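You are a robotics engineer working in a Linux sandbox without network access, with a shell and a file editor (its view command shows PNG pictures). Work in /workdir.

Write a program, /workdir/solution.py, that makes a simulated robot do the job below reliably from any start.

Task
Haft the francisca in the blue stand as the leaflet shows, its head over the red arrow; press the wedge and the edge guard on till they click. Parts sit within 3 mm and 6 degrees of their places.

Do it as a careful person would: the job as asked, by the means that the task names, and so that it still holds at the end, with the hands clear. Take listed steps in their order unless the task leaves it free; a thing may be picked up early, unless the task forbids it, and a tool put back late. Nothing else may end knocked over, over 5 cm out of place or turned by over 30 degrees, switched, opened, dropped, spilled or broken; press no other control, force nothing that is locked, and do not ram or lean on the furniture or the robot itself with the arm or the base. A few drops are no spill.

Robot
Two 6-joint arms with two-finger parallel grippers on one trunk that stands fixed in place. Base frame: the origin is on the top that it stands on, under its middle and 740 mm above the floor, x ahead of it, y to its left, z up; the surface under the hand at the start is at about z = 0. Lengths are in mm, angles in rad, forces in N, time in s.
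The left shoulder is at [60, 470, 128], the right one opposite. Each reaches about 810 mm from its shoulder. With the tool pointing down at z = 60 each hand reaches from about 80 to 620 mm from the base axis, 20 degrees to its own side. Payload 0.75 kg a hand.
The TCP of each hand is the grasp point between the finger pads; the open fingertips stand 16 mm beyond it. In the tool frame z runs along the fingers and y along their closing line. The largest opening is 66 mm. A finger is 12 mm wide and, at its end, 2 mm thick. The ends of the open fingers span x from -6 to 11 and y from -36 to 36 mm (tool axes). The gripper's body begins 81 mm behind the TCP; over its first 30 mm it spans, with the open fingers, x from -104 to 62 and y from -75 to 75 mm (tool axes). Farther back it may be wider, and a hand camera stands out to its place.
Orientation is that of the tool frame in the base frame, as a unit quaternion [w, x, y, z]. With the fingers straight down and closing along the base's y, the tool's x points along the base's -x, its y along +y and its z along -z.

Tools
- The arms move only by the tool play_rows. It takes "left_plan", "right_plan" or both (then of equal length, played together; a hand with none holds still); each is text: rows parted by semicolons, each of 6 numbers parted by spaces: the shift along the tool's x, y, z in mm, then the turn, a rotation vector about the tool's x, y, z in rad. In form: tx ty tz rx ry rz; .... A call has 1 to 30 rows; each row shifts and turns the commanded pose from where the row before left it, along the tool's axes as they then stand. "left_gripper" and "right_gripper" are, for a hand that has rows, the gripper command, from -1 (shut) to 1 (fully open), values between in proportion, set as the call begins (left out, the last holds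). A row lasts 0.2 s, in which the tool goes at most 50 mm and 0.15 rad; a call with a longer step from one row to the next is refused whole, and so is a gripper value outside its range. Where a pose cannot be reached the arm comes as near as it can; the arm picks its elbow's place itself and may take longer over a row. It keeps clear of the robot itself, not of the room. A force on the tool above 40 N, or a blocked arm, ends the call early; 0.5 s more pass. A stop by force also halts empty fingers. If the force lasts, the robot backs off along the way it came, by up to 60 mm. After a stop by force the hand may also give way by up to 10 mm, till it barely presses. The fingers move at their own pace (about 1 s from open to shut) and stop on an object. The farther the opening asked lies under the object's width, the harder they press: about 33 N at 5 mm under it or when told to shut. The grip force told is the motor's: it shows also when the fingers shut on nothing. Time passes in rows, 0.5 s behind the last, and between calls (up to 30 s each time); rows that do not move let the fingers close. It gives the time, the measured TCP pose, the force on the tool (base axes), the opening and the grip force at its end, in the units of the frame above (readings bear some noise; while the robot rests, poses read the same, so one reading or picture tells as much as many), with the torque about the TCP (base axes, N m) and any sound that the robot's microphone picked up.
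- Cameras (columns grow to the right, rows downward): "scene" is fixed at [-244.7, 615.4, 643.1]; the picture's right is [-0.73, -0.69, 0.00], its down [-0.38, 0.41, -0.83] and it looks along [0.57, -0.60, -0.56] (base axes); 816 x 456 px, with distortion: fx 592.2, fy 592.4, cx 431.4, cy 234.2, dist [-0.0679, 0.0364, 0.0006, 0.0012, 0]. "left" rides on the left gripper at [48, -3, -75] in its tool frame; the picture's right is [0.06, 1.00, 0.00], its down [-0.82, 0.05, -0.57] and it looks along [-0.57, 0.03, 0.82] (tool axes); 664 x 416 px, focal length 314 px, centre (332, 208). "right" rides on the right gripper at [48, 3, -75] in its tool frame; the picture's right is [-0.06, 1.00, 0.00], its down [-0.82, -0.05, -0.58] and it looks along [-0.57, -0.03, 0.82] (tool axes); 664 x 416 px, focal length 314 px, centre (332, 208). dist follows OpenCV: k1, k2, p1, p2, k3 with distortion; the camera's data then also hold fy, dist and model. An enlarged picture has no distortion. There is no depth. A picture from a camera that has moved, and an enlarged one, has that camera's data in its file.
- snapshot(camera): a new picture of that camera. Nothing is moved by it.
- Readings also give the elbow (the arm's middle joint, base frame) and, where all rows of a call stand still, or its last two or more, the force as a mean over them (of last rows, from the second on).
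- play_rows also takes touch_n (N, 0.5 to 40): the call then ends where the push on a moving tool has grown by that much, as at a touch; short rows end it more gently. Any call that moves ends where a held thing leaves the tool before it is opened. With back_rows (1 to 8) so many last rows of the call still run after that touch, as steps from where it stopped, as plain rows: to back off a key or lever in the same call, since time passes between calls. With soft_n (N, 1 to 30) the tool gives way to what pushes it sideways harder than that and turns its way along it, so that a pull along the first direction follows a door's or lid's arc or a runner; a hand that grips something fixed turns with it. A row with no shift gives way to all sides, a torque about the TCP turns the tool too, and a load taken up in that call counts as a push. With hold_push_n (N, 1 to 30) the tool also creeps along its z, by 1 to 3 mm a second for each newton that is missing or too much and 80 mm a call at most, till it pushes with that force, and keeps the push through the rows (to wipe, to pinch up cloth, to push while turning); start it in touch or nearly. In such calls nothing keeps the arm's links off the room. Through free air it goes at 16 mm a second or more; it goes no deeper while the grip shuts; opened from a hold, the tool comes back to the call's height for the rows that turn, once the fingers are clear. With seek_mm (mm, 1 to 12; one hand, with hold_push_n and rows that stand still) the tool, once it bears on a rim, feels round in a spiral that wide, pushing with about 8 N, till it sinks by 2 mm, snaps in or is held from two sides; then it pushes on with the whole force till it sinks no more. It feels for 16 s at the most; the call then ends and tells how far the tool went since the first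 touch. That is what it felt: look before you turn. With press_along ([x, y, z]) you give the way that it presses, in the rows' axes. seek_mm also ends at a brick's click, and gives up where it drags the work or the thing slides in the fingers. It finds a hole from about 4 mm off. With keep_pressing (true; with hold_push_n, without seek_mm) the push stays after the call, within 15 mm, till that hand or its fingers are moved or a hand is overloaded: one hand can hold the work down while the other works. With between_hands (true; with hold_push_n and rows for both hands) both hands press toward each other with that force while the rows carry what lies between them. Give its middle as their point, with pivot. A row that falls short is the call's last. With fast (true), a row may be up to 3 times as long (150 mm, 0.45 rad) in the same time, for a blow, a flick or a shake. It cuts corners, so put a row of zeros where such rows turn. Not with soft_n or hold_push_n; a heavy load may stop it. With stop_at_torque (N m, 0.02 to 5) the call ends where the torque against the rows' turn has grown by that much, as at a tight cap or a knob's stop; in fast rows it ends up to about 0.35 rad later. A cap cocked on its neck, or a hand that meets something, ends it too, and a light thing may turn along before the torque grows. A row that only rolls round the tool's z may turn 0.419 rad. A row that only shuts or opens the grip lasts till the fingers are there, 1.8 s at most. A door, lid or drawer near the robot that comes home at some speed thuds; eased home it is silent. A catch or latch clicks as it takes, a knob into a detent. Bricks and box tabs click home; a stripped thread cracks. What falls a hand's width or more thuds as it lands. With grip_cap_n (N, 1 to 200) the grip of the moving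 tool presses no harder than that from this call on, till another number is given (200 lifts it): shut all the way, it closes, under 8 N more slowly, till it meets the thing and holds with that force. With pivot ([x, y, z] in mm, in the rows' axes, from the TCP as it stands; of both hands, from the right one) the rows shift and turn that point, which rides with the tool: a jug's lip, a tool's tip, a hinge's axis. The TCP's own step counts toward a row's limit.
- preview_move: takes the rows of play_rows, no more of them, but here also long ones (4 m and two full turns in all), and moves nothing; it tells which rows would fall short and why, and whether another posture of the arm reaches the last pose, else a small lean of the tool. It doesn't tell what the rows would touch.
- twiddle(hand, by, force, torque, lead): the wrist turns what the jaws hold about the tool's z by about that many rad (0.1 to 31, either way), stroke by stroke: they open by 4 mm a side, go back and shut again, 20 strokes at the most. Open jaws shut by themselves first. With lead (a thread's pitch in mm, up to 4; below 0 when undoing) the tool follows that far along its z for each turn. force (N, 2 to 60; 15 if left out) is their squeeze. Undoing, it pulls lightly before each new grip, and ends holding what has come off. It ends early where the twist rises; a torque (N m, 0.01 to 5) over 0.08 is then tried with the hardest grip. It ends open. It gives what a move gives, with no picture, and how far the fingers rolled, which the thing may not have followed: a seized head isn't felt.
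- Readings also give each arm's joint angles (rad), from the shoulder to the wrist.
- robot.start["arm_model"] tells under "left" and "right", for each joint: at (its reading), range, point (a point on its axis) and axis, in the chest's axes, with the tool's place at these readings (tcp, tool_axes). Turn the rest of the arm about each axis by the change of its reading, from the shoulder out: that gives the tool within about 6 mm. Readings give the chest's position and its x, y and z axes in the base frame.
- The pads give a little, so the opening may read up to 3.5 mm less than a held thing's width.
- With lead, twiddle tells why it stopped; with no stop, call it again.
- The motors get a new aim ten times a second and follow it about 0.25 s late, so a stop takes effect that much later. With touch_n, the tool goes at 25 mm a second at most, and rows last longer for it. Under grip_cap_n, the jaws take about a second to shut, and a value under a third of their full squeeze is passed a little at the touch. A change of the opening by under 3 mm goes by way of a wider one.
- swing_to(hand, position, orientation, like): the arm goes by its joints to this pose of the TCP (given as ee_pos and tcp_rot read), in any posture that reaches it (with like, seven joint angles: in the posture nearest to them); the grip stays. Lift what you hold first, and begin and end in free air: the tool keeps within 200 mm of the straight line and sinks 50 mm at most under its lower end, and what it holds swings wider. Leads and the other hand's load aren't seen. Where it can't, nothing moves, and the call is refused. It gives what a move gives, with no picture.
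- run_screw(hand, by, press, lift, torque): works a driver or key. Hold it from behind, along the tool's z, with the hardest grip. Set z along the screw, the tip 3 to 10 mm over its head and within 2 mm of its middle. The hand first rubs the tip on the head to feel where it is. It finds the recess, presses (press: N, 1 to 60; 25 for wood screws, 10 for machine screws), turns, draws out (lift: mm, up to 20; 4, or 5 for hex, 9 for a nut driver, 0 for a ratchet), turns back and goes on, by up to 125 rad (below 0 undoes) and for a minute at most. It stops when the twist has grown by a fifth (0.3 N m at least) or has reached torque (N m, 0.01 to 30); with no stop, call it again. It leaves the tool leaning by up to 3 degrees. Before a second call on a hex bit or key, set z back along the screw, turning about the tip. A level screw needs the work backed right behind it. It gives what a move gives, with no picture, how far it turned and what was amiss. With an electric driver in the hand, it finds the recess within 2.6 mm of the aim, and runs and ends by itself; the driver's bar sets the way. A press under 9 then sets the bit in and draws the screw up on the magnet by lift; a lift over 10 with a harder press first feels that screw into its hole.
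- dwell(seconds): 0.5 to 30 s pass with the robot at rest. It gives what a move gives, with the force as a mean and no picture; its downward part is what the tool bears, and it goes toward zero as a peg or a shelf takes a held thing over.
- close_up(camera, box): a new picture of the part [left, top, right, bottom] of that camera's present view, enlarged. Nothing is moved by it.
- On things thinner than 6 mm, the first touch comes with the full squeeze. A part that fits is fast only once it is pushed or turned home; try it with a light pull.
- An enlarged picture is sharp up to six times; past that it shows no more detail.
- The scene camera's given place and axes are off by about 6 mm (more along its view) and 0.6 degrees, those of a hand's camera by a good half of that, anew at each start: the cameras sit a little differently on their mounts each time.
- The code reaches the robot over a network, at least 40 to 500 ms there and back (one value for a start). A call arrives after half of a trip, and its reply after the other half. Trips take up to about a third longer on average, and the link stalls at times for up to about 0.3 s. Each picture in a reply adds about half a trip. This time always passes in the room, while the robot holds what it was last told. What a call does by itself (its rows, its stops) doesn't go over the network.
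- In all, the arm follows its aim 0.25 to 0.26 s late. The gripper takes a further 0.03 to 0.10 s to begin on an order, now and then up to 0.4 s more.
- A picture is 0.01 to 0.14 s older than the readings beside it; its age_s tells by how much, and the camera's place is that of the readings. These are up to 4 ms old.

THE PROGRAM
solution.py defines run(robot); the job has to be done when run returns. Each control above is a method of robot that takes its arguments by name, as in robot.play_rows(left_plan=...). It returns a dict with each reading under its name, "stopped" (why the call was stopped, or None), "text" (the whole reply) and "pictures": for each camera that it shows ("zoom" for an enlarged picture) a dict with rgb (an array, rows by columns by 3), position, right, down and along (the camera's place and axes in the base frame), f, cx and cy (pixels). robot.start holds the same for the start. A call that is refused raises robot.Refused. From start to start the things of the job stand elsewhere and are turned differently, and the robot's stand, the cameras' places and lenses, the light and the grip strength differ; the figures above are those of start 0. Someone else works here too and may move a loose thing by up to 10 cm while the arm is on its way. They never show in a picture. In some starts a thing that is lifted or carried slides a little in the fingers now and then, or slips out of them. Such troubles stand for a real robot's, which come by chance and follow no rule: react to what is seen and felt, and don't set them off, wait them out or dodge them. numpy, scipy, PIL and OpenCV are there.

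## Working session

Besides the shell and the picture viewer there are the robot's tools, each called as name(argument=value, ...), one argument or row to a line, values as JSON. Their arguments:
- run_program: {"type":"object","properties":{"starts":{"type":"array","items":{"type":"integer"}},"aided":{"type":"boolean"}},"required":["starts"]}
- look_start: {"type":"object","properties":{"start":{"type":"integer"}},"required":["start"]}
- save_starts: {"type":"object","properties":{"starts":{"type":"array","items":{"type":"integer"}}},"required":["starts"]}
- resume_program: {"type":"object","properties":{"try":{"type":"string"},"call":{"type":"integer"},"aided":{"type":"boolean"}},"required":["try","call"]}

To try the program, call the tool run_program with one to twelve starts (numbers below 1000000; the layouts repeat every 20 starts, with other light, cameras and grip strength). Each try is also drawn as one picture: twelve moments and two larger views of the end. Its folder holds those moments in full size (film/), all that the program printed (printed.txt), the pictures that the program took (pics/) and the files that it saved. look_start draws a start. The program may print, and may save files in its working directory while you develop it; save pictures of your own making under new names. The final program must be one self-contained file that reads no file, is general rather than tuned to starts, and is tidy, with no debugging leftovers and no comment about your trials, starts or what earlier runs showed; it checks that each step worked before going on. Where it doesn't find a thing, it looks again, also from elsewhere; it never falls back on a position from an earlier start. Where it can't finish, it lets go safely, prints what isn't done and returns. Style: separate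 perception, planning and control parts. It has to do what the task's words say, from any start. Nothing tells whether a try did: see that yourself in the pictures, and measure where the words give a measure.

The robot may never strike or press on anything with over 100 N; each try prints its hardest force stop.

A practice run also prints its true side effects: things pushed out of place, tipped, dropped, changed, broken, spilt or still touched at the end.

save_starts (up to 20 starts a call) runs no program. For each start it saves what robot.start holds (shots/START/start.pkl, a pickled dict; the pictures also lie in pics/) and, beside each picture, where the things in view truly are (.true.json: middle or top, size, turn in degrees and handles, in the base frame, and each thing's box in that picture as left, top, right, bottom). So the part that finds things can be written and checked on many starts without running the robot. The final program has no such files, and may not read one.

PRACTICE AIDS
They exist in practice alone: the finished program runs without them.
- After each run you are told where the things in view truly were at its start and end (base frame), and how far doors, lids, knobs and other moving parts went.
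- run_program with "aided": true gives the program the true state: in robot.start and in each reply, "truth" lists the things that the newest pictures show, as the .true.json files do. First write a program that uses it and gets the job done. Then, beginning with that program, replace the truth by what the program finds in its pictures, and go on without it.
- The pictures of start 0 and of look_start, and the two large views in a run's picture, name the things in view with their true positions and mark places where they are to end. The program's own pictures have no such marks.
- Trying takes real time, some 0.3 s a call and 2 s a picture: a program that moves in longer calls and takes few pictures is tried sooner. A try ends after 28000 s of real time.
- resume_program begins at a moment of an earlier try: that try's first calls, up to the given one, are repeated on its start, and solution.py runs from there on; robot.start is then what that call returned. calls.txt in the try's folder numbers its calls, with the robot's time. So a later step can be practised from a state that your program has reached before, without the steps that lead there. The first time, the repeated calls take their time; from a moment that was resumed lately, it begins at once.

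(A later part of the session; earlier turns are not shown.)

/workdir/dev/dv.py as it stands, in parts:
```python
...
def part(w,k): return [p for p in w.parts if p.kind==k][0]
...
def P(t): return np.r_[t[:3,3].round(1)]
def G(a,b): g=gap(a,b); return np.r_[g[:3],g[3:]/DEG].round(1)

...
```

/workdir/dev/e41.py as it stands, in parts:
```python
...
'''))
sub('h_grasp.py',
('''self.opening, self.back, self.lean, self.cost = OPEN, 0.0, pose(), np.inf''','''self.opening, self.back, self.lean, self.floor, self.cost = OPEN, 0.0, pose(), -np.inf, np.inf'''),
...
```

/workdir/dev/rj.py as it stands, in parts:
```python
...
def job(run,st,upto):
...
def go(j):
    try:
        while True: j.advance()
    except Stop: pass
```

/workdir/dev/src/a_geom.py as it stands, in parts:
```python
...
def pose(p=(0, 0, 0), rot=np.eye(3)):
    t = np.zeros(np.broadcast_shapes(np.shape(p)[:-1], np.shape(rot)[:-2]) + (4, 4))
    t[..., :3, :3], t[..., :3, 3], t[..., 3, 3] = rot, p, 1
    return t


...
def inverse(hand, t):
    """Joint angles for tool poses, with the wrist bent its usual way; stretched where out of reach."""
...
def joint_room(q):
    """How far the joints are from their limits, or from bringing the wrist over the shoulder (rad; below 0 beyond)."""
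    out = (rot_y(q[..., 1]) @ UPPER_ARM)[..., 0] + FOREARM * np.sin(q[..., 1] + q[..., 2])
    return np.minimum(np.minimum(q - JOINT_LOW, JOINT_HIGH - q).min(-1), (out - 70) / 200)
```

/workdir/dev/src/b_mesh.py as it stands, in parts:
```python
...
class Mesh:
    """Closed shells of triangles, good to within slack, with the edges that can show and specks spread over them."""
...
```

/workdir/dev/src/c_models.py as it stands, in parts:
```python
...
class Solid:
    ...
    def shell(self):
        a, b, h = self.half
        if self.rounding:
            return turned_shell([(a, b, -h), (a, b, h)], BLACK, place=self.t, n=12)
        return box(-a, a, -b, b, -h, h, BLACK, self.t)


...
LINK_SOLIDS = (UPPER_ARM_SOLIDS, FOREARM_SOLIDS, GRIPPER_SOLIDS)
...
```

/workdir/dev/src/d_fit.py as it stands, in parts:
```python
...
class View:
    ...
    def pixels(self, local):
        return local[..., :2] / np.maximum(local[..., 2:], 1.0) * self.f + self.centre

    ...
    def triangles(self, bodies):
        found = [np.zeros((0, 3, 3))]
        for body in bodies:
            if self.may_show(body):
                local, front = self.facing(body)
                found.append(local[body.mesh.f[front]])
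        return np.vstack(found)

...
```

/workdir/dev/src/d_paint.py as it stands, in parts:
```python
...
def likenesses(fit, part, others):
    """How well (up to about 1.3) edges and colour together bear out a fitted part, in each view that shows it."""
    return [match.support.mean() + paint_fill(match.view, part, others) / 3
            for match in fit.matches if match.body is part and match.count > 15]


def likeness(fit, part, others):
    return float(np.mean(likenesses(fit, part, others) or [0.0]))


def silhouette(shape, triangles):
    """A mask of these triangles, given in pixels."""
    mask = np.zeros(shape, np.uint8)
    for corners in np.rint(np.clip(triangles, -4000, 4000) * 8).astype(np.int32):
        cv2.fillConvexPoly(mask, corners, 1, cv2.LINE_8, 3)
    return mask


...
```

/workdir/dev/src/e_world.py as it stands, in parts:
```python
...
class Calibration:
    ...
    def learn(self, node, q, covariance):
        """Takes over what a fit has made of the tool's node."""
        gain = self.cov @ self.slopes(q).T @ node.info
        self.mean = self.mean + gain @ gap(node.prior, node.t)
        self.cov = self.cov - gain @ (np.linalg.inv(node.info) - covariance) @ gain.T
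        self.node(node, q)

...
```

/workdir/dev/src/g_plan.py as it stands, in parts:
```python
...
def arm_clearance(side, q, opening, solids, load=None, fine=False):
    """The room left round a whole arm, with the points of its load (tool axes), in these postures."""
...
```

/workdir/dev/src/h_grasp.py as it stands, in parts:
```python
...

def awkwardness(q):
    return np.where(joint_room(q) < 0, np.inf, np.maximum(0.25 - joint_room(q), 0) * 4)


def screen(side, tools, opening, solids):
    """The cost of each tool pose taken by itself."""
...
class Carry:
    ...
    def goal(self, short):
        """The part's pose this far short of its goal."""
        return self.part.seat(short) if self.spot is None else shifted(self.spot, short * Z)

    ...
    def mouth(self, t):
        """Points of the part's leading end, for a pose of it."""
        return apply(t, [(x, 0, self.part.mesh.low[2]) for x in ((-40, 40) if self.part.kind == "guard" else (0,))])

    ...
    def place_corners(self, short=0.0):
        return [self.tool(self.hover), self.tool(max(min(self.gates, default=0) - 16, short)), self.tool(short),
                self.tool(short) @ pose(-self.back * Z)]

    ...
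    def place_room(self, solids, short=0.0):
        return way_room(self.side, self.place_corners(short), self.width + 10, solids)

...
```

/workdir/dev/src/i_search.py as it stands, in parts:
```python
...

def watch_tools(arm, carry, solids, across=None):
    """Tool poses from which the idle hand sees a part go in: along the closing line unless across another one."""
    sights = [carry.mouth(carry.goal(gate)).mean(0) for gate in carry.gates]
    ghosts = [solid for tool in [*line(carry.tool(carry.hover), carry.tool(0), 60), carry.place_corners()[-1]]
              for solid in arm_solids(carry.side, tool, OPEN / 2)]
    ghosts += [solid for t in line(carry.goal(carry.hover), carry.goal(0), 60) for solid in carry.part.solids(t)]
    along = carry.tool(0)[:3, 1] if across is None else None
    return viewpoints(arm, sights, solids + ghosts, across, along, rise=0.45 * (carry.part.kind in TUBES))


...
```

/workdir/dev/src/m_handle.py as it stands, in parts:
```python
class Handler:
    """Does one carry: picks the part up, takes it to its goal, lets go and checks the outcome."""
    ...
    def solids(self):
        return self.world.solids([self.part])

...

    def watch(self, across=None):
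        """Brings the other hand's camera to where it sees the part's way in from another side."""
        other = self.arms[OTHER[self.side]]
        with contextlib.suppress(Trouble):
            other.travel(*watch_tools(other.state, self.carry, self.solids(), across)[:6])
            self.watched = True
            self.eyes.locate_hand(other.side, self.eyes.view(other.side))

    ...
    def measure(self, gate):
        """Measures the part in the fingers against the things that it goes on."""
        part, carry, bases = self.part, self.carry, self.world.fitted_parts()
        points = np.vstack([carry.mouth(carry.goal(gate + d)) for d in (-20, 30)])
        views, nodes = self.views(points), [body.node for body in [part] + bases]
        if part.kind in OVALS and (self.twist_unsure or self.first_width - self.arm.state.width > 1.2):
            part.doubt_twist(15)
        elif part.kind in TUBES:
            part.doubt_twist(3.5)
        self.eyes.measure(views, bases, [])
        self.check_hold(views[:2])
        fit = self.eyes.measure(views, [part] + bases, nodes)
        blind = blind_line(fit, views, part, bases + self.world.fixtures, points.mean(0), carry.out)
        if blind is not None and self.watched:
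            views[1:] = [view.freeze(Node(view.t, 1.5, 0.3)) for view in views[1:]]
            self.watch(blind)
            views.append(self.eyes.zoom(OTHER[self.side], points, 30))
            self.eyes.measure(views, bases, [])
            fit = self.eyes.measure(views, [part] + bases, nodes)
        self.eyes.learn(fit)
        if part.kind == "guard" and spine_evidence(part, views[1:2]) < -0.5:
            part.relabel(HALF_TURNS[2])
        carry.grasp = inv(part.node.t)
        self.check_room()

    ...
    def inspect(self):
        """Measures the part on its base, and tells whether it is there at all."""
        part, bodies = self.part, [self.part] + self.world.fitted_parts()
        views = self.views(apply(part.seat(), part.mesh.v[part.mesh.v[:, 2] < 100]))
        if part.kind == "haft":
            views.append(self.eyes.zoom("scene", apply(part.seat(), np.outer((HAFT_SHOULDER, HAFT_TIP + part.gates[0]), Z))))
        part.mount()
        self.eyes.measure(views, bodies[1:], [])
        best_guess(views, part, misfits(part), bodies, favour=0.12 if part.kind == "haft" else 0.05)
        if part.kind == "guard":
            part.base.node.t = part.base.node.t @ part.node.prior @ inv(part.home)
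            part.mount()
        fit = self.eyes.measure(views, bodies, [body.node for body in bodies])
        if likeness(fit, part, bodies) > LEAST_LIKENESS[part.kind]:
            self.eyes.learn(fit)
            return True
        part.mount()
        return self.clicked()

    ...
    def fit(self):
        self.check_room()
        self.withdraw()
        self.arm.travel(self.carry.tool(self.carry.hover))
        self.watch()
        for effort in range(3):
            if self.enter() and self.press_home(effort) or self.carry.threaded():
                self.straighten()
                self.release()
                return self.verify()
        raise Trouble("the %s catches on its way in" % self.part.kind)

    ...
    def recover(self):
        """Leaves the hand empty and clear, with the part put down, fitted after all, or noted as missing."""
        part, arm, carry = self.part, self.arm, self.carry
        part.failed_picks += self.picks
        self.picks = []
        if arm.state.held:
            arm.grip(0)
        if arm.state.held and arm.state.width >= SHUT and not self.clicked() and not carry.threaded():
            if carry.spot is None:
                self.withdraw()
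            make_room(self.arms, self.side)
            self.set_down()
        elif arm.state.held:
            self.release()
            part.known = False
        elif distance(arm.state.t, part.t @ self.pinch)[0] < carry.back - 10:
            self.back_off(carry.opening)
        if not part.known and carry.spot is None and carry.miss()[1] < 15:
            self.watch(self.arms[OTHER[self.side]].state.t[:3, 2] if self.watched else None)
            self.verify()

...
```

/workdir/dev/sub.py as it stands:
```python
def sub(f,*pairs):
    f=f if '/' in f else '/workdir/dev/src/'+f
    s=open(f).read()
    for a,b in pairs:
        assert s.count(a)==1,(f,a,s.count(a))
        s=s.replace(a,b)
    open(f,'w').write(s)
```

```bash
cd /workdir/dev; cat src/g_plan.py; cat > t121.py <<'EOF'
"""why check_room fails"""
from rj import *
RUN,k,upto=sys.argv[1],int(sys.argv[2]),int(sys.argv[3])
cr=Handler.check_room
def c2(h):
    c=h.carry; S=h.solids(); c.lean=pose(); c.floor=-np.inf; sh=8.0*(h.part.kind=='wedge')
    print('check_room',h.part.kind,'call',j.r.n,'room',c.place_room(S,sh),'grasp',P(c.grasp),'z',c.grasp[:3,2].round(2),'vs pinch',G(h.pinch,c.grasp))
    cs=c.place_corners(sh)
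    for t in cs:
        q=inverse(c.side,t[None]); r=[arm_clearance(c.side,q,c.width+10,[s],fine=True)[0] for s in S]; i=int(np.argmin(r))
        print('   ',P(t),'jr %.2f'%joint_room(q)[0],q[0].round(2),'room %.1f'%r[i],'solid',i,P(S[i].t),S[i].half)
    g=c.grasp; c.grasp=h.pinch; print('   planned',c.place_room(S,sh),c.place_room(S)); c.grasp=g
    cr(h)
Handler.check_room=c2
j=job(RUN,k,upto); go(j)
EOF
for r in 241 245 253 259; do grep -E "STATE|does not lie" /workdir/runs/055_start$r/dev.txt | grep -B1 "does not"; done; python t121.py 055_start241 9 338
```

```text
# ======================================================================================
# Planning
# ======================================================================================

def finger_points():
    """Points on the finger at +y, as it stands when shut."""
    sections = [(16, -1, 8.8, 0, 1.3), (-34, -16, 19.3, 3.4, 21.7), (-49, -26, 32, 2.5, 26), (-81, -22, 25, 2.5, 26)]
    z, *limits = np.array(sections[::-1]).T
    points = []
    for at in (16, 12, 8, 3, -2, -8, -14, -21, -28, -35, -42, -49, -59, -70):
        x0, x1, y0, y1 = (np.interp(at, z, limit) for limit in limits)
        points += [(x, y, at) for x in np.linspace(x0, x1, 3 if at > -25 else 4) for y in (y0, y1)]
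    return np.array(points)


FINGER_POINTS = finger_points()
LINK_POINTS = [np.vstack([solid.surface(spacing) for solid in solids])
               for solids, spacing in ((UPPER_ARM_SOLIDS[1:], 45), (FOREARM_SOLIDS, 40), (GRIPPER_SOLIDS, 19))]
PART_POINTS = {kind: np.vstack([solid.surface(10) for solid in solids]) for kind, solids in SOLIDS.items()}
FAR = 30.0


def distances(points, solids, far=FAR):
    """Each point's least distance from the solids, up to far."""
    flat = points.reshape(-1, 3)
    least = np.full(len(flat), far)
    columns, low, high = np.ascontiguousarray(flat.T), flat.min(0), flat.max(0)
    for solid in solids:
        reach = np.abs(solid.t[:3, :3]) @ solid.half + far
        a, b = solid.t[:3, 3] - reach, solid.t[:3, 3] + reach
        if (a < high).all() and (b > low).all():
            near = np.nonzero((columns[2] < b[2]) & (columns[1] > a[1]) & (columns[1] < b[1])
                              & (columns[0] > a[0]) & (columns[0] < b[0]) & (columns[2] > a[2]))[0]
            least[near] = np.minimum(least[near], solid.distance(flat[near]))
    return least.reshape(points.shape[:-1])


def clearance(points, solids, far=FAR):
    return distances(points, solids, far).min(-1)


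def hand_clearance(tools, opening, solids, fine=False):
    """The room left round a hand. In fine work a little room at the finger tips counts for more."""
    finger = FINGER_POINTS + np.multiply.outer(opening, Y / 2)[..., None, :]
    gain = np.interp(FINGER_POINTS[:, 2], [-30, 12], [1.2, 4]) if fine else 1.0
    room = np.minimum(*((distances(apply(tools, finger * [1, s, 1]), solids) * gain).min(-1) for s in (1, -1)))
    return np.minimum(room, clearance(apply(tools, LINK_POINTS[2]), solids))


def arm_clearance(side, q, opening, solids, load=None, fine=False):
    """The room left round a whole arm, with the points of its load (tool axes), in these postures."""
    upper, fore, tool = arm_frames(side, q)
    links = np.concatenate([apply(upper, LINK_POINTS[0]), apply(fore, LINK_POINTS[1])], -2)
    room = np.minimum(hand_clearance(tool, opening, solids, fine), clearance(links, solids, FAR + 5) - 5)
    front = LINK_POINTS[2][LINK_POINTS[2][:, 2] > -150]
    if load is not None:
        room = np.minimum(room, clearance(apply(tool, load), solids))
        front = np.vstack([front, load[::4]])
    own = np.minimum(clearance(apply(inv(fore) @ tool, front), FOREARM_SOLIDS[:2]) * 3,
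                     clearance(apply(inv(upper) @ tool, front), UPPER_ARM_SOLIDS))
    return np.where(joint_room(q) < 0, -FAR, np.minimum(room, own))


def line(a, b, spacing=10.0):
    """Poses on the straight way from a to b, both included."""
    turn = log_rot(a[:3, :3].T @ b[:3, :3])
    count = int(max(np.linalg.norm(b[:3, 3] - a[:3, 3]), 200 * np.linalg.norm(turn)) / spacing) + 2
    return np.array([pose(a[:3, 3] + s * (b[:3, 3] - a[:3, 3]), a[:3, :3] @ exp_rot(s * turn))
                     for s in np.linspace(0, 1, count)])


def joint_line(a, b, spacing=0.05):
    return np.linspace(a, b, int(np.abs((b - a) * [1, 1, 0.8, 0.5, 0.5, 0.4]).max() / spacing) + 2)


def smooth(q):
    """Whether the joints follow a row of near poses without a leap or a limit."""
    return joint_room(q).min() >= 0 and np.abs(np.diff(q, axis=0)).max(initial=0) < 0.22


class Router:
    """Finds a way of one arm, in its joints, that keeps clear of the solids."""

    MARGIN = 27.0
    SHIFTS = np.array([np.outer(np.arange(0, 161, 10), unit(d)) for d in itertools.product((-1, 0, 1), repeat=3) if any(d)])

    def __init__(self, side, opening, solids, load=None):
        self.room = functools.partial(arm_clearance, side, opening=opening, solids=solids, load=load)
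        self.side, self.random = side, np.random.default_rng(0)

    def free(self, a, b):
        """Whether a leg keeps the margin, which shrinks to the room that there is at the way's ends."""
        for spacing, leeway in ((0.05, 1), (0.015, 3)):
            q = joint_line(a, b, spacing)
            rooms = self.room(q)
            need = np.min([room - leeway + 60 * np.abs(q - end).max(1) for end, room in self.ends], 0)
            if (rooms < np.minimum(need, self.margin - leeway + 1)).any():
                return False
            if rooms.min() > 15:
                break
        return True

    def route(self, start, goal):
        if self.room(goal[None])[0] < -5:
            return None
        start = np.clip(start, JOINT_LOW, JOINT_HIGH)
        for self.margin, legs in ((self.MARGIN, 0), (16.0, 0), (16.0, 3)):
            out, into = self.way_out(start, legs), self.way_out(goal, legs)[::-1]
            a, b = out[-1], into[0]
            self.ends = list(zip((a, b), self.room(np.array([a, b]))))
            corners = [a, b] if self.free(a, b) else self.search(a, b)
            if corners:
                corners = out[:-1] + self.shorten(corners) + into[1:]
                return np.vstack([joint_line(a, b) for a, b in zip(corners, corners[1:])])
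        return None

    def way_out(self, q, legs):
        """Postures that lead from a tight spot to more room, in straight legs that lose hardly any."""
        path = [q]
        for _ in range(legs or 2 * int(self.room(q[None])[0] < 10)):
            ways = inverse(self.side, shifted(forward(self.side, path[-1]), self.SHIFTS))
            rooms = self.room(ways.reshape(-1, 6)).reshape(ways.shape[:2])
            able = np.minimum.accumulate(rooms, 1) > rooms[:, :1] - 1.5
            able &= np.maximum.accumulate(np.abs(np.diff(ways, axis=1, prepend=ways[:, :1])).max(2), 1) < 0.22
            merit = np.where(able, np.minimum(rooms, self.MARGIN), -np.inf) - 0.05 * np.arange(rooms.shape[1])
            k, steps = np.unravel_index(merit.argmax(), merit.shape)
            path += list(ways[k, 1:steps + 1])
        return path

    def search(self, start, goal):
        """Grows a tree from either end, at first by lifting and backing the hand, till they meet."""
        trees = [[[start]], [[goal]]]
        hints = [(k, inverse(self.side, shifted(t, up * Z - back * t[:3, 2])))
                 for up, back in ((90, 0), (40, 70), (180, 40), (0, 120), (260, 0))
                 for k, t in enumerate(forward(self.side, np.array([start, goal])))]
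        for n in range(400):
            k, q = hints[n] if n < len(hints) else (n % 2, None)
            branch = trees[k][0]
            if q is None:
                branch = trees[k][self.random.integers(len(trees[k]))]
                q = branch[-1] + self.random.normal(size=6) * [0.35, 0.3, 0.35, 0.7, 0.5, 0.7]
            q = np.clip(q, JOINT_LOW, JOINT_HIGH)
            if self.room(q[None])[0] < self.margin or not self.free(branch[-1], q):
                continue
            trees[k].append(branch + [q])
            for other in sorted(trees[1 - k], key=lambda path: np.abs(path[-1] - q).sum())[:3]:
                if self.free(q, other[-1]):
                    return (trees[k][-1] + other[::-1])[::1 - 2 * k]
        return None

    def shorten(self, corners):
        kept, i = [corners[0]], 0
        while i < len(corners) - 1:
            i = next(j for j in range(len(corners) - 1, i, -1) if j == i + 1 or self.free(corners[i], corners[j]))
            kept.append(corners[i])
        return kept
STATE 9 call 322
  !! TROUBLE the wedge does not lie in the fingers as it should call 337
STATE 7 call 329
  !! TROUBLE the wedge does not lie in the fingers as it should call 344
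STATE 7 call 222
  !! TROUBLE the ring does not lie in the fingers as it should call 234
STATE 11 call 437
  !! TROUBLE the guard does not lie in the fingers as it should call 459
check_room wedge call 337 room (-30.0, np.float64(inf)) grasp [-0.5 -4.6 42.2] z [ 0.01  0.88 -0.47] vs pinch [-0.3  0.5  1.2  0.6  4.1 -0.4]
    [364.7  26.  341. ] jr -0.07 [ 1.32  0.7   0.48 -1.03  1.56  1.12] room -30.0 solid 0 [ 300.    0. -200.] [1200. 1500.  200.]
    [364.6  26.8 295. ] jr 0.25 [ 1.32  0.6   0.8  -1.04  1.44  1.32] room 30.0 solid 0 [ 300.    0. -200.] [1200. 1500.  200.]
    [364.6  26.8 294. ] jr 0.26 [ 1.32  0.6   0.81 -1.04  1.44  1.32] room 30.0 solid 0 [ 300.    0. -200.] [1200. 1500.  200.]
    [320.6  27.4 317.8] jr 0.22 [ 1.4   0.58  0.77 -1.06  1.54  1.31] room 30.0 solid 0 [ 300.    0. -200.] [1200. 1500.  200.]
   planned (np.float64(30.0), np.float64(0.5670481220484156)) (np.float64(18.648644871354392), np.float64(0.5670481220484156))
Trouble: the wedge does not lie in the fingers as it should
```

```bash
cd /workdir/dev; python t121.py 055_start245 7 345; python t121.py 055_start253 7 235; python t121.py 055_start259 11 460; grep -n "JOINT_LOW\|def joint_room" -A3 src/a_geom.py | head -40; grep -n "def inverse" -A28 src/a_geom.py; cat t120.out
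```

```text
check_room wedge call 344 room (-30.0, np.float64(inf)) grasp [-0.2 -3.8 42. ] z [-0.    0.9  -0.45] vs pinch [-0.4  0.2  2.1 -0.   2.5  0.3]
    [361.   27.8 341.3] jr -0.01 [ 1.33  0.67  0.54 -1.06  1.54  1.17] room -30.0 solid 0 [ 300.    0. -200.] [1200. 1500.  200.]
    [360.8  28.5 295.3] jr 0.28 [ 1.33  0.6   0.83 -1.07  1.43  1.36] room 30.0 solid 0 [ 300.    0. -200.] [1200. 1500.  200.]
    [360.8  28.5 294.3] jr 0.29 [ 1.33  0.6   0.84 -1.07  1.43  1.37] room 30.0 solid 0 [ 300.    0. -200.] [1200. 1500.  200.]
    [316.1  29.  316.7] jr 0.25 [ 1.42  0.57  0.8  -1.09  1.53  1.35] room 30.0 solid 0 [ 300.    0. -200.] [1200. 1500.  200.]
   planned (np.float64(30.0), np.float64(0.721654938031373)) (np.float64(18.648644871354666), np.float64(0.721654938031373))
Trouble: the wedge does not lie in the fingers as it should
check_room ring call 234 room (-30.0, np.float64(inf)) grasp [-1.4 -5.5  5.6] z [ 0.2   0.68 -0.7 ] vs pinch [  1.4   0.1   1.6  -0.7 -10.6   0.3]
    [309.7 -18.8 310.4] jr -0.04 [ 1.34  0.65  0.51 -0.85  1.9  -1.84] room -30.0 solid 0 [ 300.    0. -200.] [1200. 1500.  200.]
    [310.1 -18.9 187.9] jr 0.53 [ 1.34  0.54  1.12 -0.79  1.55 -1.47] room 12.6 solid 37 [315.4 -20.3 229.6] [12.5   8.5  38.25]
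    [310.3 -18.9 140.4] jr 0.58 [ 1.34  0.57  1.23 -0.8   1.45 -1.37] room 0.8 solid 37 [315.4 -20.3 229.6] [12.5   8.5  38.25]
    [276.   -8.8 175.4] jr 0.50 [ 1.41  0.56  1.13 -0.79  1.58 -1.4 ] room 30.0 solid 0 [ 300.    0. -200.] [1200. 1500.  200.]
   planned (np.float64(19.904415212398842), np.float64(0.20551065557242465)) (np.float64(19.904415212398842), np.float64(0.20551065557242465))
Trouble: the ring does not lie in the fingers as it should
check_room guard call 451 room (np.float64(19.39738832827665), np.float64(0.0)) grasp [-2.8  1.   8.6] z [ 0.74 -0.01 -0.67] vs pinch [-0.6  1.  -0.1  0.3 -2.8 -0.2]
    [366.9 -99.5 254.6] jr 0.80 [0.64 0.09 1.57 0.69 1.08 2.  ] room 30.0 solid 0 [ 300.    0. -200.] [1200. 1500.  200.]
    [366.7 -53.5 256.3] jr 0.75 [0.73 0.19 1.43 0.65 1.05 2.1 ] room 22.1 solid 45 [365.7 -30.3 254.4] [16.5  3.  41. ]
    [366.7 -50.5 256.4] jr 0.74 [0.74 0.19 1.42 0.64 1.05 2.11] room 19.4 solid 45 [365.7 -30.3 254.4] [16.5  3.  41. ]
    [367.1 -85.5 292.1] jr 0.74 [0.67 0.11 1.4  0.64 1.17 2.11] room 30.0 solid 0 [ 300.    0. -200.] [1200. 1500.  200.]
   planned (np.float64(21.378383631129726), np.float64(0.0)) (np.float64(21.378383631129726), np.float64(0.0))
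check_room guard call 459 room (-30.0, np.float64(inf)) grasp [ -0.5  -0.7 -10.5] z [0.68 0.04 0.74] vs pinch [  11.3   -0.7   15.  -128.3    1.8  122.9]
    [365.2 -80.7 252.8] jr -0.47 [ 1.06  0.96  0.2  -0.76  2.55 -1.06] room -30.0 solid 0 [ 300.    0. -200.] [1200. 1500.  200.]
    [365.1 -34.7 254.6] jr -0.47 [ 1.1   0.98  0.2  -0.72  2.55 -0.99] room -30.0 solid 0 [ 300.    0. -200.] [1200. 1500.  200.]
    [365.1 -31.7 254.7] jr -0.47 [ 1.1   0.98  0.2  -0.72  2.55 -0.99] room -30.0 solid 0 [ 300.    0. -200.] [1200. 1500.  200.]
    [362.8   3.7 289.8] jr -0.51 [ 1.13  0.96  0.2  -0.73  2.59 -0.99] room -30.0 solid 0 [ 300.    0. -200.] [1200. 1500.  200.]
   planned (np.float64(21.37838363112988), np.float64(0.0)) (np.float64(21.37838363112988), np.float64(0.0))
Trouble: the guard does not lie in the fingers as it should
126:JOINT_LOW = np.array([-1.0, -1.0, 0.55, -2.75, 0.28, -2.85])
127-JOINT_HIGH = np.array([2.2, 1.15, 2.9, 2.75, 2.08, 2.85])
128-
129-
--
169:def joint_room(q):
170-    """How far the joints are from their limits, or from bringing the wrist over the shoulder (rad; below 0 beyond)."""
171-    out = (rot_y(q[..., 1]) @ UPPER_ARM)[..., 0] + FOREARM * np.sin(q[..., 1] + q[..., 2])
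172:    return np.minimum(np.minimum(q - JOINT_LOW, JOINT_HIGH - q).min(-1), (out - 70) / 200)
156:def inverse(hand, t):
157-    """Joint angles for tool poses, with the wrist bent its usual way; stretched where out of reach."""
158-    s = SIDE[hand]
159-    w = t[..., :3, 3] - t[..., :3, 2] * HAND_LENGTH - SHOULDER[hand]
160-    heading, out = np.arctan2(w[..., 1], w[..., 0]), np.hypot(w[..., 0], w[..., 1])
161-    a, lean = np.linalg.norm(UPPER_ARM), np.arctan2(UPPER_ARM[0], UPPER_ARM[2])
162-    bend = np.arccos(np.clip(((w * w).sum(-1) - a * a - FOREARM ** 2) / (2 * a * FOREARM), -1, 1))
163-    lift = np.arctan2(out, w[..., 2]) - np.arctan2(FOREARM * np.sin(bend), a + FOREARM * np.cos(bend)) - lean
164-    m = np.swapaxes(rot_z(heading) @ rot_y(lift + bend + lean), -1, -2) @ t[..., :3, :3]
165-    return np.stack([s * heading, lift, bend + lean, s * np.arctan2(m[..., 1, 2], m[..., 0, 2]),
166-                     np.arccos(np.clip(m[..., 2, 2], -1, 1)), s * np.arctan2(m[..., 2, 1], -m[..., 2, 0])], -1)
167-
168-
169-def joint_room(q):
170-    """How far the joints are from their limits, or from bringing the wrist over the shoulder (rad; below 0 beyond)."""
171-    out = (rot_y(q[..., 1]) @ UPPER_ARM)[..., 0] + FOREARM * np.sin(q[..., 1] + q[..., 2])
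172-    return np.minimum(np.minimum(q - JOINT_LOW, JOINT_HIGH - q).min(-1), (out - 70) / 200)
POS 055_start257 ring   False 0.67/ 0.90/142/142  -  0.21/-0.55/119/132 L 0.50
NEG 055_start257 grip        -  -  - L 0.00
Trouble: the ring is not to be seen in its place
POS 055_start257 ring   False 0.66/ 0.91/144/145  -  0.21/-0.55/123/137 L 0.49
NEG 055_start257 grip        -  0.91/ 0.00/  1/  1  - L 0.00
Trouble: the ring is not to be seen in its place
POS 055_start257 ring   False 0.67/ 0.91/142/143  -  0.20/-0.56/123/138 L 0.49
NEG 055_start257 grip        -  -  - L 0.00
Trouble: the ring is not to be seen in its place
stop 3 Trouble cannot find the ring
stop 4 Trouble cannot find the ring
stop 5 Trouble cannot find the ring
stop 6 Trouble cannot find the ring
stop 7 Trouble cannot find the ring
POS 055_start241 haft   True 0.79/ 0.58/175/485  0.66/ 0.09/ 70/175  0.83/ 0.41/115/240  0.68/ 0.81/141/347 L 0.90
NEG 055_start241 ring        0.15/-0.92/134/160  -  -  0.28/-0.85/ 10/  9 L -0.15
Trouble: the ring is not where it was thought to be
POS 055_start241 ring   True 0.68/ 0.91/148/152  -  0.61/ 0.71/162/176 L 0.92
NEG 055_start241 grip        -  -  - L 0.00
POS 055_start241 grip   True 0.71/ 0.96/119/205  0.85/ 0.87/116/203  0.78/ 0.90/146/285 L 1.08
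NEG 055_start241 ring        -  -  - L 0.00
POS 055_start241 ring   True 0.69/ 0.94/149/153  0.58/ 0.94/153/168  0.67/ 0.89/114/119 L 0.95
NEG 055_start241 collar      0.51/ 0.00/  1/  1  -  - L 0.00
POS 055_start241 collar True 0.75/ 0.90/150/153  0.63/ 0.93/151/175  - L 0.99
NEG 055_start241 head        0.44/-0.30/126/300  0.16/-0.47/ 92/133  - L 0.17
POS 055_start241 head   True 0.67/ 0.60/180/498  0.46/ 0.38/128/575  0.66/ 0.31/142/570 L 0.74
NEG 055_start241 wedge       0.74/-0.34/ 22/ 19  0.26/ 0.45/116/ 99  0.10/-0.84/128/137 L 0.29
Trouble: the wedge does not lie in the fingers as it should
Trouble: the wedge was put down aslant
diverged at 365 close_up snapshot
stop 10 Stop 
POS 055_start241 guard  True 0.85/ 0.95/114/198  0.52/ 0.95/137/425  0.55/ 0.88/142/421 L 0.95
POS 055_start242 ring   True 0.60/ 0.90/146/149  -  0.75/ 0.86/140/158 L 0.97
NEG 055_start242 grip        -  -  - L 0.00
POS 055_start242 grip   True 0.81/ 0.91/125/218  0.66/-0.28/ 41/ 62  0.82/ 0.91/134/264 L 0.93
NEG 055_start242 ring        0.12/-0.81/ 24/ 39  0.44/-0.62/171/141  - L 0.04
POS 055_start242 ring   True 0.61/ 0.92/144/146  0.64/ 0.91/159/171  0.65/ 0.94/133/147 L 0.94
NEG 055_start242 collar      0.24/-0.89/ 27/ 29  -  - L -0.05
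POS 055_start242 collar True 0.70/ 0.79/153/164  0.68/ 0.91/151/176  0.16/-0.54/ 45/ 51 L 0.64
NEG 055_start242 head        0.34/-0.91/106/118  0.14/-0.53/110/179  0.14/-0.31/ 29/114 L 0.01
POS 055_start242 head   True 0.61/ 0.36/173/488  0.47/ 0.46/130/580  0.57/ 0.25/154/638 L 0.67
NEG 055_start242 wedge       0.45/-0.15/ 46/ 48  0.25/ 0.39/149/128  0.22/-0.90/175/146 L 0.23
POS 055_start242 wedge  True 0.49/ 0.68/ 61/ 65  0.77/ 0.78/136/100  0.78/ 0.71/111/ 93 L 0.92
NEG 055_start242 guard       0.14/-0.97/127/265  -  0.16/-0.32/123/182 L -0.06
POS 055_start242 guard  True 0.78/ 0.92/ 84/206  0.55/ 0.95/140/420  0.77/ 0.94/143/274 L 1.01
POS 055_start245 ring   True 0.58/ 0.93/146/151  -  0.64/ 0.70/119/183 L 0.88
NEG 055_start245 grip        -  -  0.18/ 0.00/  7/ 10 L 0.00
POS 055_start245 grip   True 0.72/ 0.81/118/207  0.78/ 0.91/116/209  0.71/ 0.88/149/281 L 1.03
NEG 055_start245 ring        -  -  0.23/-0.67/117/159 L 0.01
POS 055_start245 ring   True 0.66/ 0.95/142/150  0.64/ 0.92/157/171  0.63/ 0.83/ 63/ 91 L 0.95
NEG 055_start245 collar      0.59/-0.85/129/120  0.48/-0.36/ 30/ 16  0.17/-0.97/116/163 L 0.17
POS 055_start245 ring   True 0.64/ 0.95/144/151  0.61/ 0.90/159/173  0.66/ 0.70/ 55/ 80 L 0.92
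NEG 055_start245 collar      -  -  0.15/-0.89/159/216 L -0.15
```

```bash
cd /workdir/dev; grep -n "STATE 11" -A70 /workdir/runs/055_start259/dev.txt | cut -c1-200; grep -n "guard" /workdir/runs/055_start259/dev.txt | head -5 | cut -c1-200; grep -n "def spine_evidence" -B2 -A22 src/f_find.py; grep -n "spine_evidence" src/*.py
```

```text
294:STATE 11 call 437
295-CARRY guard right cost 0.1 spot None w 15 open 37 back 50 grasp [-3.2  0.   8.1] call 437 t None
296-  travel left [425. 405. 350.] err 1.4 call 438
297-  travel right [ 433. -420.   87.] err 4.5 call 441
298-   fit 66 guard [0.36] E[ 3.1  1.9 -5.4] y76 t90/90 L 0.61 arm 1.3/0.3
299-  locate right False [-0.  0. -0.  0.  0.  0.]
300-   fit 67 guard [0.55] E[ 3.6  0.9 -3.9] y-31 t89/90 L 0.84 arm 0.1/0.2
301-   fit 68 guard [0.55] E[ 4.4  1.7 -3.9] y-23 t89/90 L 0.83 arm 0.1/0.2
302-  take [ 0.2  0.9  0.2  0.3 -0.   0. ] width 14.1
303-   hold 69 0.79 [-0.8 -0.1 -0.8  0.2  2.7 -0.1] 14.1 E[ 4.9  0.6 -2. ] y79 t86/90
304-  travel right [364. -98. 257.] err 3.7 call 453
305-  travel left [167.   2. 307.] err 2.2 call 454
306-  locate left False [ 0.  0. -0. -0.  0. -0.]
307-   hold  0.71 [-0.8  0.  -2.1  1.6 -4.8 -0.2] 14.1 E[-0.7 -0.9  0.8] y-13 t87/93
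308-   fit 70 guard [0.3  0.49 0.38] E[ 0.5 -1.6  1. ] y4 t87/93 head [0.   0.56 0.59] E[ 0.7 -1.4 -0.7] y-2 t2/93 L 0.70 arm 0.4/0.1 0.7/0.1
309-   blind None [(48, 0), (262, 194), (164, 175)]
310-  !! TROUBLE the guard does not lie in the fingers as it should call 459
311-  travel left [425. 404. 350.] err 2.3 call 461
312-  travel right [ 150. -141.   92.] err 2.7 call 464
313-   hold 71 0.8 [ 1.1 -0.1  1.6 -2.2 -0.9  0.4] 14.1 E[ 2.9 -1.6 -0. ] y-18 t89/89
314-  press 3 short -1.5 off 1.5 turn 0.7 [-2.8 -2.  15.7] ['snap']
315-   fit 72 guard [0.59] E[ 1.4 -2.1  0.5] y38 t90/90 L 0.88 arm 0.9/0.2
316-STATE 12 call 473
317-CARRY guard right cost 0.0 spot None w 15 open 37 back 50 grasp [-3.2  0.   8.1] call 473 t None
318-  travel right [ 203. -139.   90.] err 3.2 call 476
319-   fit 73 guard [0.79] E[ 0.9 -2.6  0.2] y-50 t90/90 L 1.09 arm 1.2/0.2
320-   fit 74 guard [0.76] E[ 1.3 -2.5  0.1] y-40 t90/90 L 1.05 arm 0.1/0.0
321-  take [ 0.2  0.3  0.7 -0.4 -0.1 -0.2] width 13.8
322-   hold 75 0.96 [ 0.2 -0.  -0.3 -0.2  0.2  0.5] 13.8 E[ 1.6 -2.2  0.4] y54 t90/90
323-  travel right [364. -96. 257.] err 3.8 call 486
324-  travel left [166.   1. 308.] err 1.0 call 487
325-  locate left False [ 0.  0.  0.  0.  0. -0.]
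326-   hold  0.84 [ 0.3  0.  -0.8  0.6 -0.3  0.1] 13.8 E[-0.  -0.6 -0.4] y-10 t89/92
327-   fit 76 guard [0.6  0.55 0.4 ] E[ 0.8 -0.7  0.7] y-17 t89/92 head [0.   0.55 0.65] E[ 0.5 -1.1 -0.3] y-2 t2/93 L 0.82 arm 0.8/0.2 0.8/0.2
328-   blind None [(74, 0), (295, 189), (197, 203)]
329-  measure gate 19.0 short 31.8 off 2.1 turn 1.6 lean 0
330-  aligned 5 short 27.0 off 0.9 turn 0.3
331-  advance 10 True short 9.7 off 0.5 turn 0.1 [-7.7 -7.3 -4.9]
332-  press 3 short -5.8 off 2.8 turn 0.4 [ -7.1 -11.1  -2.4] ['snap', 'snap']
333-   fit 77 guard [0.59 0.54 0.54] E[ 0.6 -0.9 -0.8] y-13 t87/93 head [0.71 0.5  0.62] E[-0.5 -0.7 -0.2] y-2 t2/93 L 0.86 arm 0.5/0.1 0.6/0.1
334-  inspect True short 0.4 off 1.0 turn 1.6 twists [-0.4 -0.1 -1.1 -3.1 -0.3  0.1  0.2 -0.1]
335-  travel right [ 423. -401.  353.] err 5.4 call 504
336-  travel left [423. 403. 350.] err 2.9 call 506
35:    guard [ 249.4 -300.8    7.4] E[ 3.4 -5.8 -0.6] y-2 t90/90 stand [365.  79.   0.] call 41
36:CARRY guard right cost 4.4 spot [ 400.  -440.    49.2] w 28 open 39 back 50 grasp [-6.5  9.9  0. ] call 41 t None
39:   fit 1 guard [0.81] E[ 3.9 -2.7 -0.6] y0 t90/90 L 1.09 arm 2.2/0.2
40:   fit 2 guard [0.82] E[ 2.8  1.1 -0.6] y0 t90/90 L 1.13 arm 0.6/0.5
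48:   fit 6 guard [0.36] E[ 0.6 12.   0.9] y16 t90/90 L 0.49 arm 2.1/0.4
399-
400-
401:def spine_evidence(guard, views):
402-    """Above 0 where the yellow rivets show on the side that is taken for the guard's spine."""
403-    evidence = 0.5 * guard.t[2, 2]
404-    for view in views:
405-        eye = unit(apply(inv(guard.t), view.t[:3, 3]))
406-        yellow = np.clip(view.table[1] - colours(view.smooth)[..., 1] - 0.1, 0, 0.4)
407-        for sign in (1, -1):
408-            rivets = view.sample(yellow, apply(guard.t, RIVETS * [1, np.sign(eye[1]), sign]))
409-            evidence += sign * rivets.max(1).sum() * min(2 * abs(eye[1]), 1)
410-    return evidence
411-
412-
413-def turn_spine(guard, views):
414-    """Turns the guard's model over where the views tell so: its outline is the same both ways up."""
415-    if guard.kind == "guard" and spine_evidence(guard, views) < 0:
416-        guard.put(guard.t @ HALF_TURNS[2], mm=2, deg=5)
417-
418-
419-def lookalikes(part):
420-    """The poses that look much like a part's own from above: a tube's when rolled, the wedge's end for end."""
421-    if part.kind == "wedge":
422-        return end_for_end(part.mesh, part.t)
423-    return [part.t @ pose(rot=rot_z(a * DEG)) for a in (0, 45, 90, 135)]
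src/f_find.py:401:def spine_evidence(guard, views):
src/f_find.py:415:    if guard.kind == "guard" and spine_evidence(guard, views) < 0:
src/m_handle.py:218:        if part.kind == "guard" and spine_evidence(part, views[1:2]) < -0.5:
```

```bash
cd /workdir/dev; grep -n "GRIPPER_SOLIDS\|FINGER_RAIL\|FINGER_ROOTS\|LINK_MESHES\|FOREARM_SOLIDS\|UPPER_ARM_SOLIDS" -A2 src/c_models.py; cat > t122.py <<'EOF'
from rj import *
ins=Handler.views
def v2(h,p):
    V=ins(h,p)
    if j.r.n>=117:
        v=V[-1]; im=v.rgb.copy()
        for b,c in zip(v.blockers,itertools.cycle([(255,0,0),(0,255,0),(0,0,255),(255,255,0),(0,255,255)])):
            tri=v.triangles([b]); 
            if not len(tri): continue
            m=silhouette(im.shape[:2],v.pixels(tri)); cs,_=cv2.findContours(m,cv2.RETR_LIST,cv2.CHAIN_APPROX_NONE); cv2.drawContours(im,cs,-1,c,1)
        cv2.imwrite('/workdir/pics/a.png',im[:,:,::-1]); print(P(h.arm.state.t),h.arm.state.t[:3,:3].round(2),h.arm.state.q); raise Stop
    return V
Handler.views=v2
j=job('055_start257',2,120); go(j)
EOF
python t122.py
```

```text
81:FINGER_ROOTS = [finger_mesh(s, [(-16, 20, 2.5, 21, -30), (-22, 29, 2.5, 24, -41), (-26, 32, 2.5, 26, -49),
82-                                (-26, 30, 2.5, 26, -57), (-20, 23, 2.5, 26, -62), (-20, 23, 2.5, 26, -81)])
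83-                for s in (1, -1)]
--
173:UPPER_ARM_SOLIDS = [Solid(-32, 32, -50, 50, -45, 70), Solid(-18, 18, -19, 19, 70, 250), Solid(-22, 75, -38, 38, 250, 322)]
174:FOREARM_SOLIDS = [Solid(-22, 22, -38, 38, -20, 70), Solid(-20, 20, -24, 24, 70, 230), Solid(-30, 30, -36, 36, 230, 320)]
175:GRIPPER_SOLIDS = [Solid(-28, 30, -75, 75, -108, -81), Solid(-32, 32, -32, 32, -200, -108),
176-                  Solid(-104, -55, -26, 26, -147, -100, 8), Solid(-55, -30, -15, 15, -150, -115),
177-                  Solid(30, 64, -13, 13, -93, -69)]
178:FINGER_RAIL = Solid(-8, 25, -40, 40, -81, -71)
179:LINK_SOLIDS = (UPPER_ARM_SOLIDS, FOREARM_SOLIDS, GRIPPER_SOLIDS)
180:LINK_MESHES = [Mesh(*(solid.shell() for solid in solids)) for solids in LINK_SOLIDS]
181-TRUNK_MESH = Mesh(*(solid.shell() for solid in TRUNK + ARM_BASES))
182-TRUNK_FOOT = Mesh(turned_shell([(50, 50, 0), (50, 50, 43)], STEEL))
[269.9  76.6  69.9] [[-0.55 -0.03  0.83]
 [-0.02  1.    0.02]
 [-0.83 -0.   -0.55]] [ 1.47  0.42  1.87 -1.21  1.15  2.19]
```

View /workdir/pics/a.png

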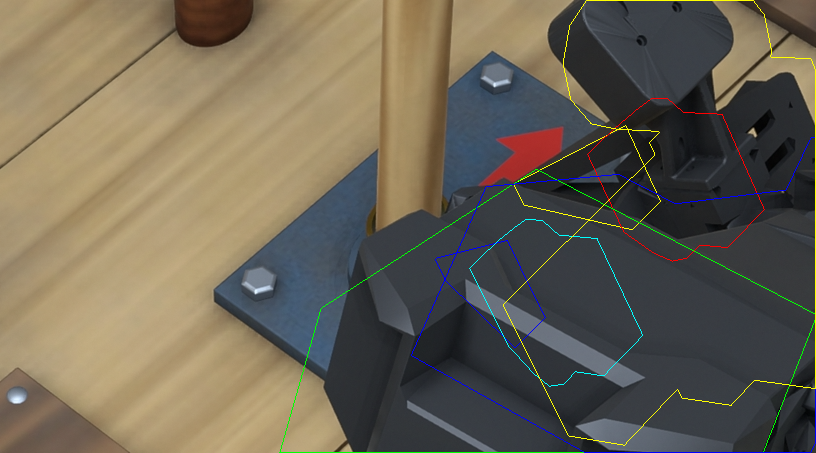

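```bash
cd /workdir/dev; grep -n "class Solid" -A36 src/c_models.py src/b_mesh.py src/a_geom.py | cut -d- -f2- | head -50; grep -c POS t120.out; grep POS t120.out | awk '{print $NF, $0}' | sort -n | head -8 | cut -d' ' -f2-;  grep NEG t120.out | awk '{print $NF, $0}' | sort -n | tail -8 | cut -d' ' -f2-; cat t30.py; cat sub.py
```

```text
src/c_models.py:86:class Solid:
87-    """A box, with its four edges along z rounded, that stands for a thing in tests of clearance."""
88-
89-    def __init__(self, x0, x1, y0, y1, z0, z1, rounding=0.0, place=pose()):
90-        self.t = place @ pose(((x0 + x1) / 2, (y0 + y1) / 2, (z0 + z1) / 2))
91-        self.half, self.rounding = np.abs([x1 - x0, y1 - y0, z1 - z0]) / 2, rounding
92-
93-    def moved(self, t):
94-        other = copy.copy(self)
95-        other.t = t @ self.t
96-        return other
97-
98-    def distance(self, points):
99-        d = np.abs((points - self.t[:3, 3]) @ self.t[:3, :3]) - self.half
100-        flat = d[:, :2] + self.rounding
101-        side = np.hypot(*np.maximum(flat, 0).T) + np.minimum(flat.max(1), 0) - self.rounding
102-        return np.hypot(np.maximum(side, 0), np.maximum(d[:, 2], 0)) + np.minimum(np.maximum(side, d[:, 2]), 0)
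103-
104-    def surface(self, spacing):
105-        """Points spread over the solid's faces."""
106-        grid = np.array(list(itertools.product(*(np.linspace(-h, h, int(2 * h / spacing) + 2) for h in self.half))))
107-        grid = grid[np.isclose(np.abs(grid), self.half).any(1)]
108-        core = np.clip(grid[:, :2], self.rounding - self.half[:2], self.half[:2] - self.rounding)
109-        out = np.linalg.norm(grid[:, :2] - core, axis=1, keepdims=True)
110-        grid[:, :2] = core + (grid[:, :2] - core) * np.minimum(self.rounding / np.maximum(out, 1e-9), 1)
111-        return apply(self.t, grid)
112-
113-    def shell(self):
114-        a, b, h = self.half
115-        if self.rounding:
116-            return turned_shell([(a, b, -h), (a, b, h)], BLACK, place=self.t, n=12)
117-        return box(-a, a, -b, b, -h, h, BLACK, self.t)
118-
119-
120-def rod(a, b, z0, z1, place=pose()):
121-    return Solid(-a, a, -b, b, z0, z1, min(a, b), place)
122-
42
POS 055_start257 ring   False 0.66/ 0.91/144/145  -  0.21/-0.55/123/137 L 0.49
POS 055_start257 ring   False 0.67/ 0.91/142/143  -  0.20/-0.56/123/138 L 0.49
POS 055_start257 ring   False 0.67/ 0.90/142/142  -  0.21/-0.55/119/132 L 0.50
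POS 055_start242 collar True 0.70/ 0.79/153/164  0.68/ 0.91/151/176  0.16/-0.54/ 45/ 51 L 0.64
POS 055_start242 head   True 0.61/ 0.36/173/488  0.47/ 0.46/130/580  0.57/ 0.25/154/638 L 0.67
POS 055_start245 head   True 0.55/ 0.59/184/505  0.47/ 0.29/130/583  0.65/ 0.29/135/540 L 0.69
POS 055_start241 head   True 0.67/ 0.60/180/498  0.46/ 0.38/128/575  0.66/ 0.31/142/570 L 0.74
POS 055_start253 head   True 0.75/ 0.57/171/408  0.49/ 0.42/129/576  0.56/ 0.38/141/578 L 0.75
NEG 055_start252 collar      0.45/-0.88/118/119  -  - L 0.16
NEG 055_start252 wedge       -  0.42/-0.79/ 71/ 74  0.21/-0.16/101/ 96 L 0.16
NEG 055_start241 head        0.44/-0.30/126/300  0.16/-0.47/ 92/133  - L 0.17
NEG 055_start245 collar      0.59/-0.85/129/120  0.48/-0.36/ 30/ 16  0.17/-0.97/116/163 L 0.17
NEG 055_start253 wedge       0.62/-0.57/ 62/ 47  0.19/ 0.38/ 94/ 81  0.12/-0.77/ 84/ 89 L 0.20
NEG 055_start242 wedge       0.45/-0.15/ 46/ 48  0.25/ 0.39/149/128  0.22/-0.90/175/146 L 0.23
NEG 055_start245 wedge       0.53/-0.07/ 28/ 25  0.27/ 0.44/123/106  0.16/-0.86/102/138 L 0.26
NEG 055_start241 wedge       0.74/-0.34/ 22/ 19  0.26/ 0.45/116/ 99  0.10/-0.84/128/137 L 0.29
from dv import *
hp=lambda t:(round(np.arctan2(t[1,2],t[0,2])/DEG),round(-np.arcsin(t[2,2])/DEG))
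NOISE=int(os.environ.get('NOISE',0)); MOVE=int(os.environ.get('MOVE',0))
def jitter(p,rng):
    t=shifted(p.t,rng.normal(size=3)*[1.5,1.5,0.8])
    t=turned(t,rng.normal(size=3)*DEG*[1,1,2],t[:3,3])
    if p.kind in TUBES and abs(t[2,2])<0.9: t=t@pose(rot=rot_z(rng.uniform(-12,12)*DEG))
    p.put(t)
for s in map(int,sys.argv[1:]):
    st=pickle.load(open(f'../shots/{s%20}/start.pkl','rb')); w=World(st,st['pictures']); from_truth(w,full(s)); pl=Planner(w); t0=time.time(); log=[]
    rng=np.random.default_rng(s)
    for p in w.parts:
        if p.kind in TUBES and abs(p.t[2,2])<0.9 and p.t[2,3]>0:
            low=apply(p.t,p.mesh.v)[:,2].min()
        if NOISE and p.kind not in PLACES: jitter(p,rng); lay_flat(w,p)
    if MOVE:
        p=[q for q in w.parts if q.kind not in PLACES][rng.integers(5)]
        for _ in range(200):
            d=rng.uniform(-100,100,3)*[1,1,0]; t=shifted(p.t,d); pts=apply(t,p.mesh.v); g=w.ground(pts); t=shifted(t,(g.max()-pts[:,2].min())*Z)
            if 40<np.linalg.norm(d)<100 and np.ptp(g)<1 and clearance(apply(shifted(t,8*Z),PART_POINTS[p.kind]),w.solids([p]))>6:
                p.put(t); log.append('MOVED %s %s'%(p.kind,P(t))); break
    def do(c):
        p=c.part; log.append('%s%s %s %.1f'%(p.kind,'' if c.spot is None else '>'+str(P(c.spot).round().astype(int)),c.side[0],c.cost))
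        if c.spot is None: p.put(p.seat()); p.fitted=True
        else: p.put(c.spot); p.moves+=1
    for p in w.parts:
        pl.choose_ring(p)
        for k in range(5):
            c=pl.next_carry(p)
            if c is None: log.append('!!'+p.kind); break
            if c.spot is None: break
            do(c)
    log.append('|')
    for p in w.parts:
        if NOISE and p.kind not in PLACES: jitter(p,rng)
        pl.choose_ring(p)
        while not p.fitted:
            c=pl.next_carry(p)
            if c is None: log.append('!!'+p.kind); p.put(p.seat()); p.fitted=True; break
            do(c)
    print(s,round(time.time()-t0),'; '.join(l for l in log if '>' in l or '!' in l or l=='|' or 'MOVED' in l or float(l.split()[-1])>4.5),flush=True)
def sub(f,*pairs):
    f=f if '/' in f else '/workdir/dev/src/'+f
    s=open(f).read()
    for a,b in pairs:
        assert s.count(a)==1,(f,a,s.count(a))
        s=s.replace(a,b)
    open(f,'w').write(s)
```

```bash
cd /workdir/dev; pkill -f t120.py; (python t30.py 1 5 14 19 2 11 13 17 18 0 > t30_before.out 2>&1 &); sleep 5; python - <<'EOF'
from sub import sub
sub('c_models.py',
("""    def shell(self):
        a, b, h = self.half
""","""    def shell(self, border=0.0):
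        a, b, h = self.half + border
"""),
("LINK_MESHES = [Mesh(*(solid.shell() for solid in solids)) for solids in LINK_SOLIDS]",
 "LINK_MESHES = [Mesh(*(solid.shell(border) for solid in solids)) for solids, border in zip(LINK_SOLIDS, (7, 5, 0))]"))
sub('i_search.py',
('''def watch_tools(arm, carry, solids, across=None):
    """Tool poses from which the idle hand sees a part go in: along the closing line unless across another one."""
    sights = [carry.mouth(carry.goal(gate)).mean(0) for gate in carry.gates]
''','''def watch_tools(arm, carry, shorts, solids, across=None):
    """Where the idle hand sees a part this far short of its goal: along the closing line unless across another one."""
    sights = [carry.mouth(carry.goal(short)).mean(0) for short in shorts]
'''))
sub('m_handle.py',
('''    def watch(self, across=None):
        """Brings the other hand's camera to where it sees the part's way in from another side."""''',
'''    def watch(self, shorts, across=None):
        """Brings the other hand's camera to where it sees these stations of the part's way in from another side."""'''),
("watch_tools(other.state, self.carry, self.solids(), across)","watch_tools(other.state, self.carry, shorts, self.solids(), across)"),
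("self.watch(blind)","self.watch(carry.gates, blind)"),
("        self.watch()\n","        self.watch(self.carry.gates)\n"),
("self.watch(self.arms[OTHER[self.side]].state.t[:3, 2] if self.watched else None)","self.watch([0.0], self.arms[OTHER[self.side]].state.t[:3, 2] if self.watched else None)"),
("""        if likeness(fit, part, bodies) > LEAST_LIKENESS[part.kind]:
            self.eyes.learn(fit)""","""        scores = likenesses(fit, part, bodies) or [0.0]
        if max(np.mean(scores), max(scores) - 0.25) > LEAST_LIKENESS[part.kind]:
            self.eyes.learn(fit)"""))
sub('h_grasp.py',
('''def awkwardness(q):
    return np.where(joint_room(q) < 0, np.inf, np.maximum(0.25 - joint_room(q), 0) * 4)
''','''def awkwardness(q):
    """The cost of a posture that is near a joint's limit or nearly stretched."""
    room = joint_room(q)
    return np.where(room < 0, np.inf, np.maximum(0.25 - room, 0) * 4 + np.maximum(0.85 - q[..., 2], 0) * 8)
'''))
EOF
python t30.py 1 5 14 19 2 11 13 17 18 0; echo; cat t30_before.out
```

```text
1 22 ring>[440 440   7] l 2.9; ring>[140  40   7] r 3.7; |
5 8 |
14 9 |
19 11 wedge>[ 118 -140    4] r 2.7; guard>[ 400 -440   49] r 3.9; |
2 17 |; wedge r 5.0
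11 14 grip>[ 60 160  45] l 0.4; |; wedge r 5.0
13 11 |
17 12 |; wedge r 5.0
18 8 |
0 9 |

1 22 ring>[440 440   7] l 2.9; ring>[140  40   7] r 3.7; |
5 8 |
14 10 |
19 10 guard>[ 120 -140   49] r 3.6; |; wedge r 5.1
2 17 |
11 17 grip>[ 60 160  45] l 0.4; |
13 11 |
17 14 |
18 8 |
```

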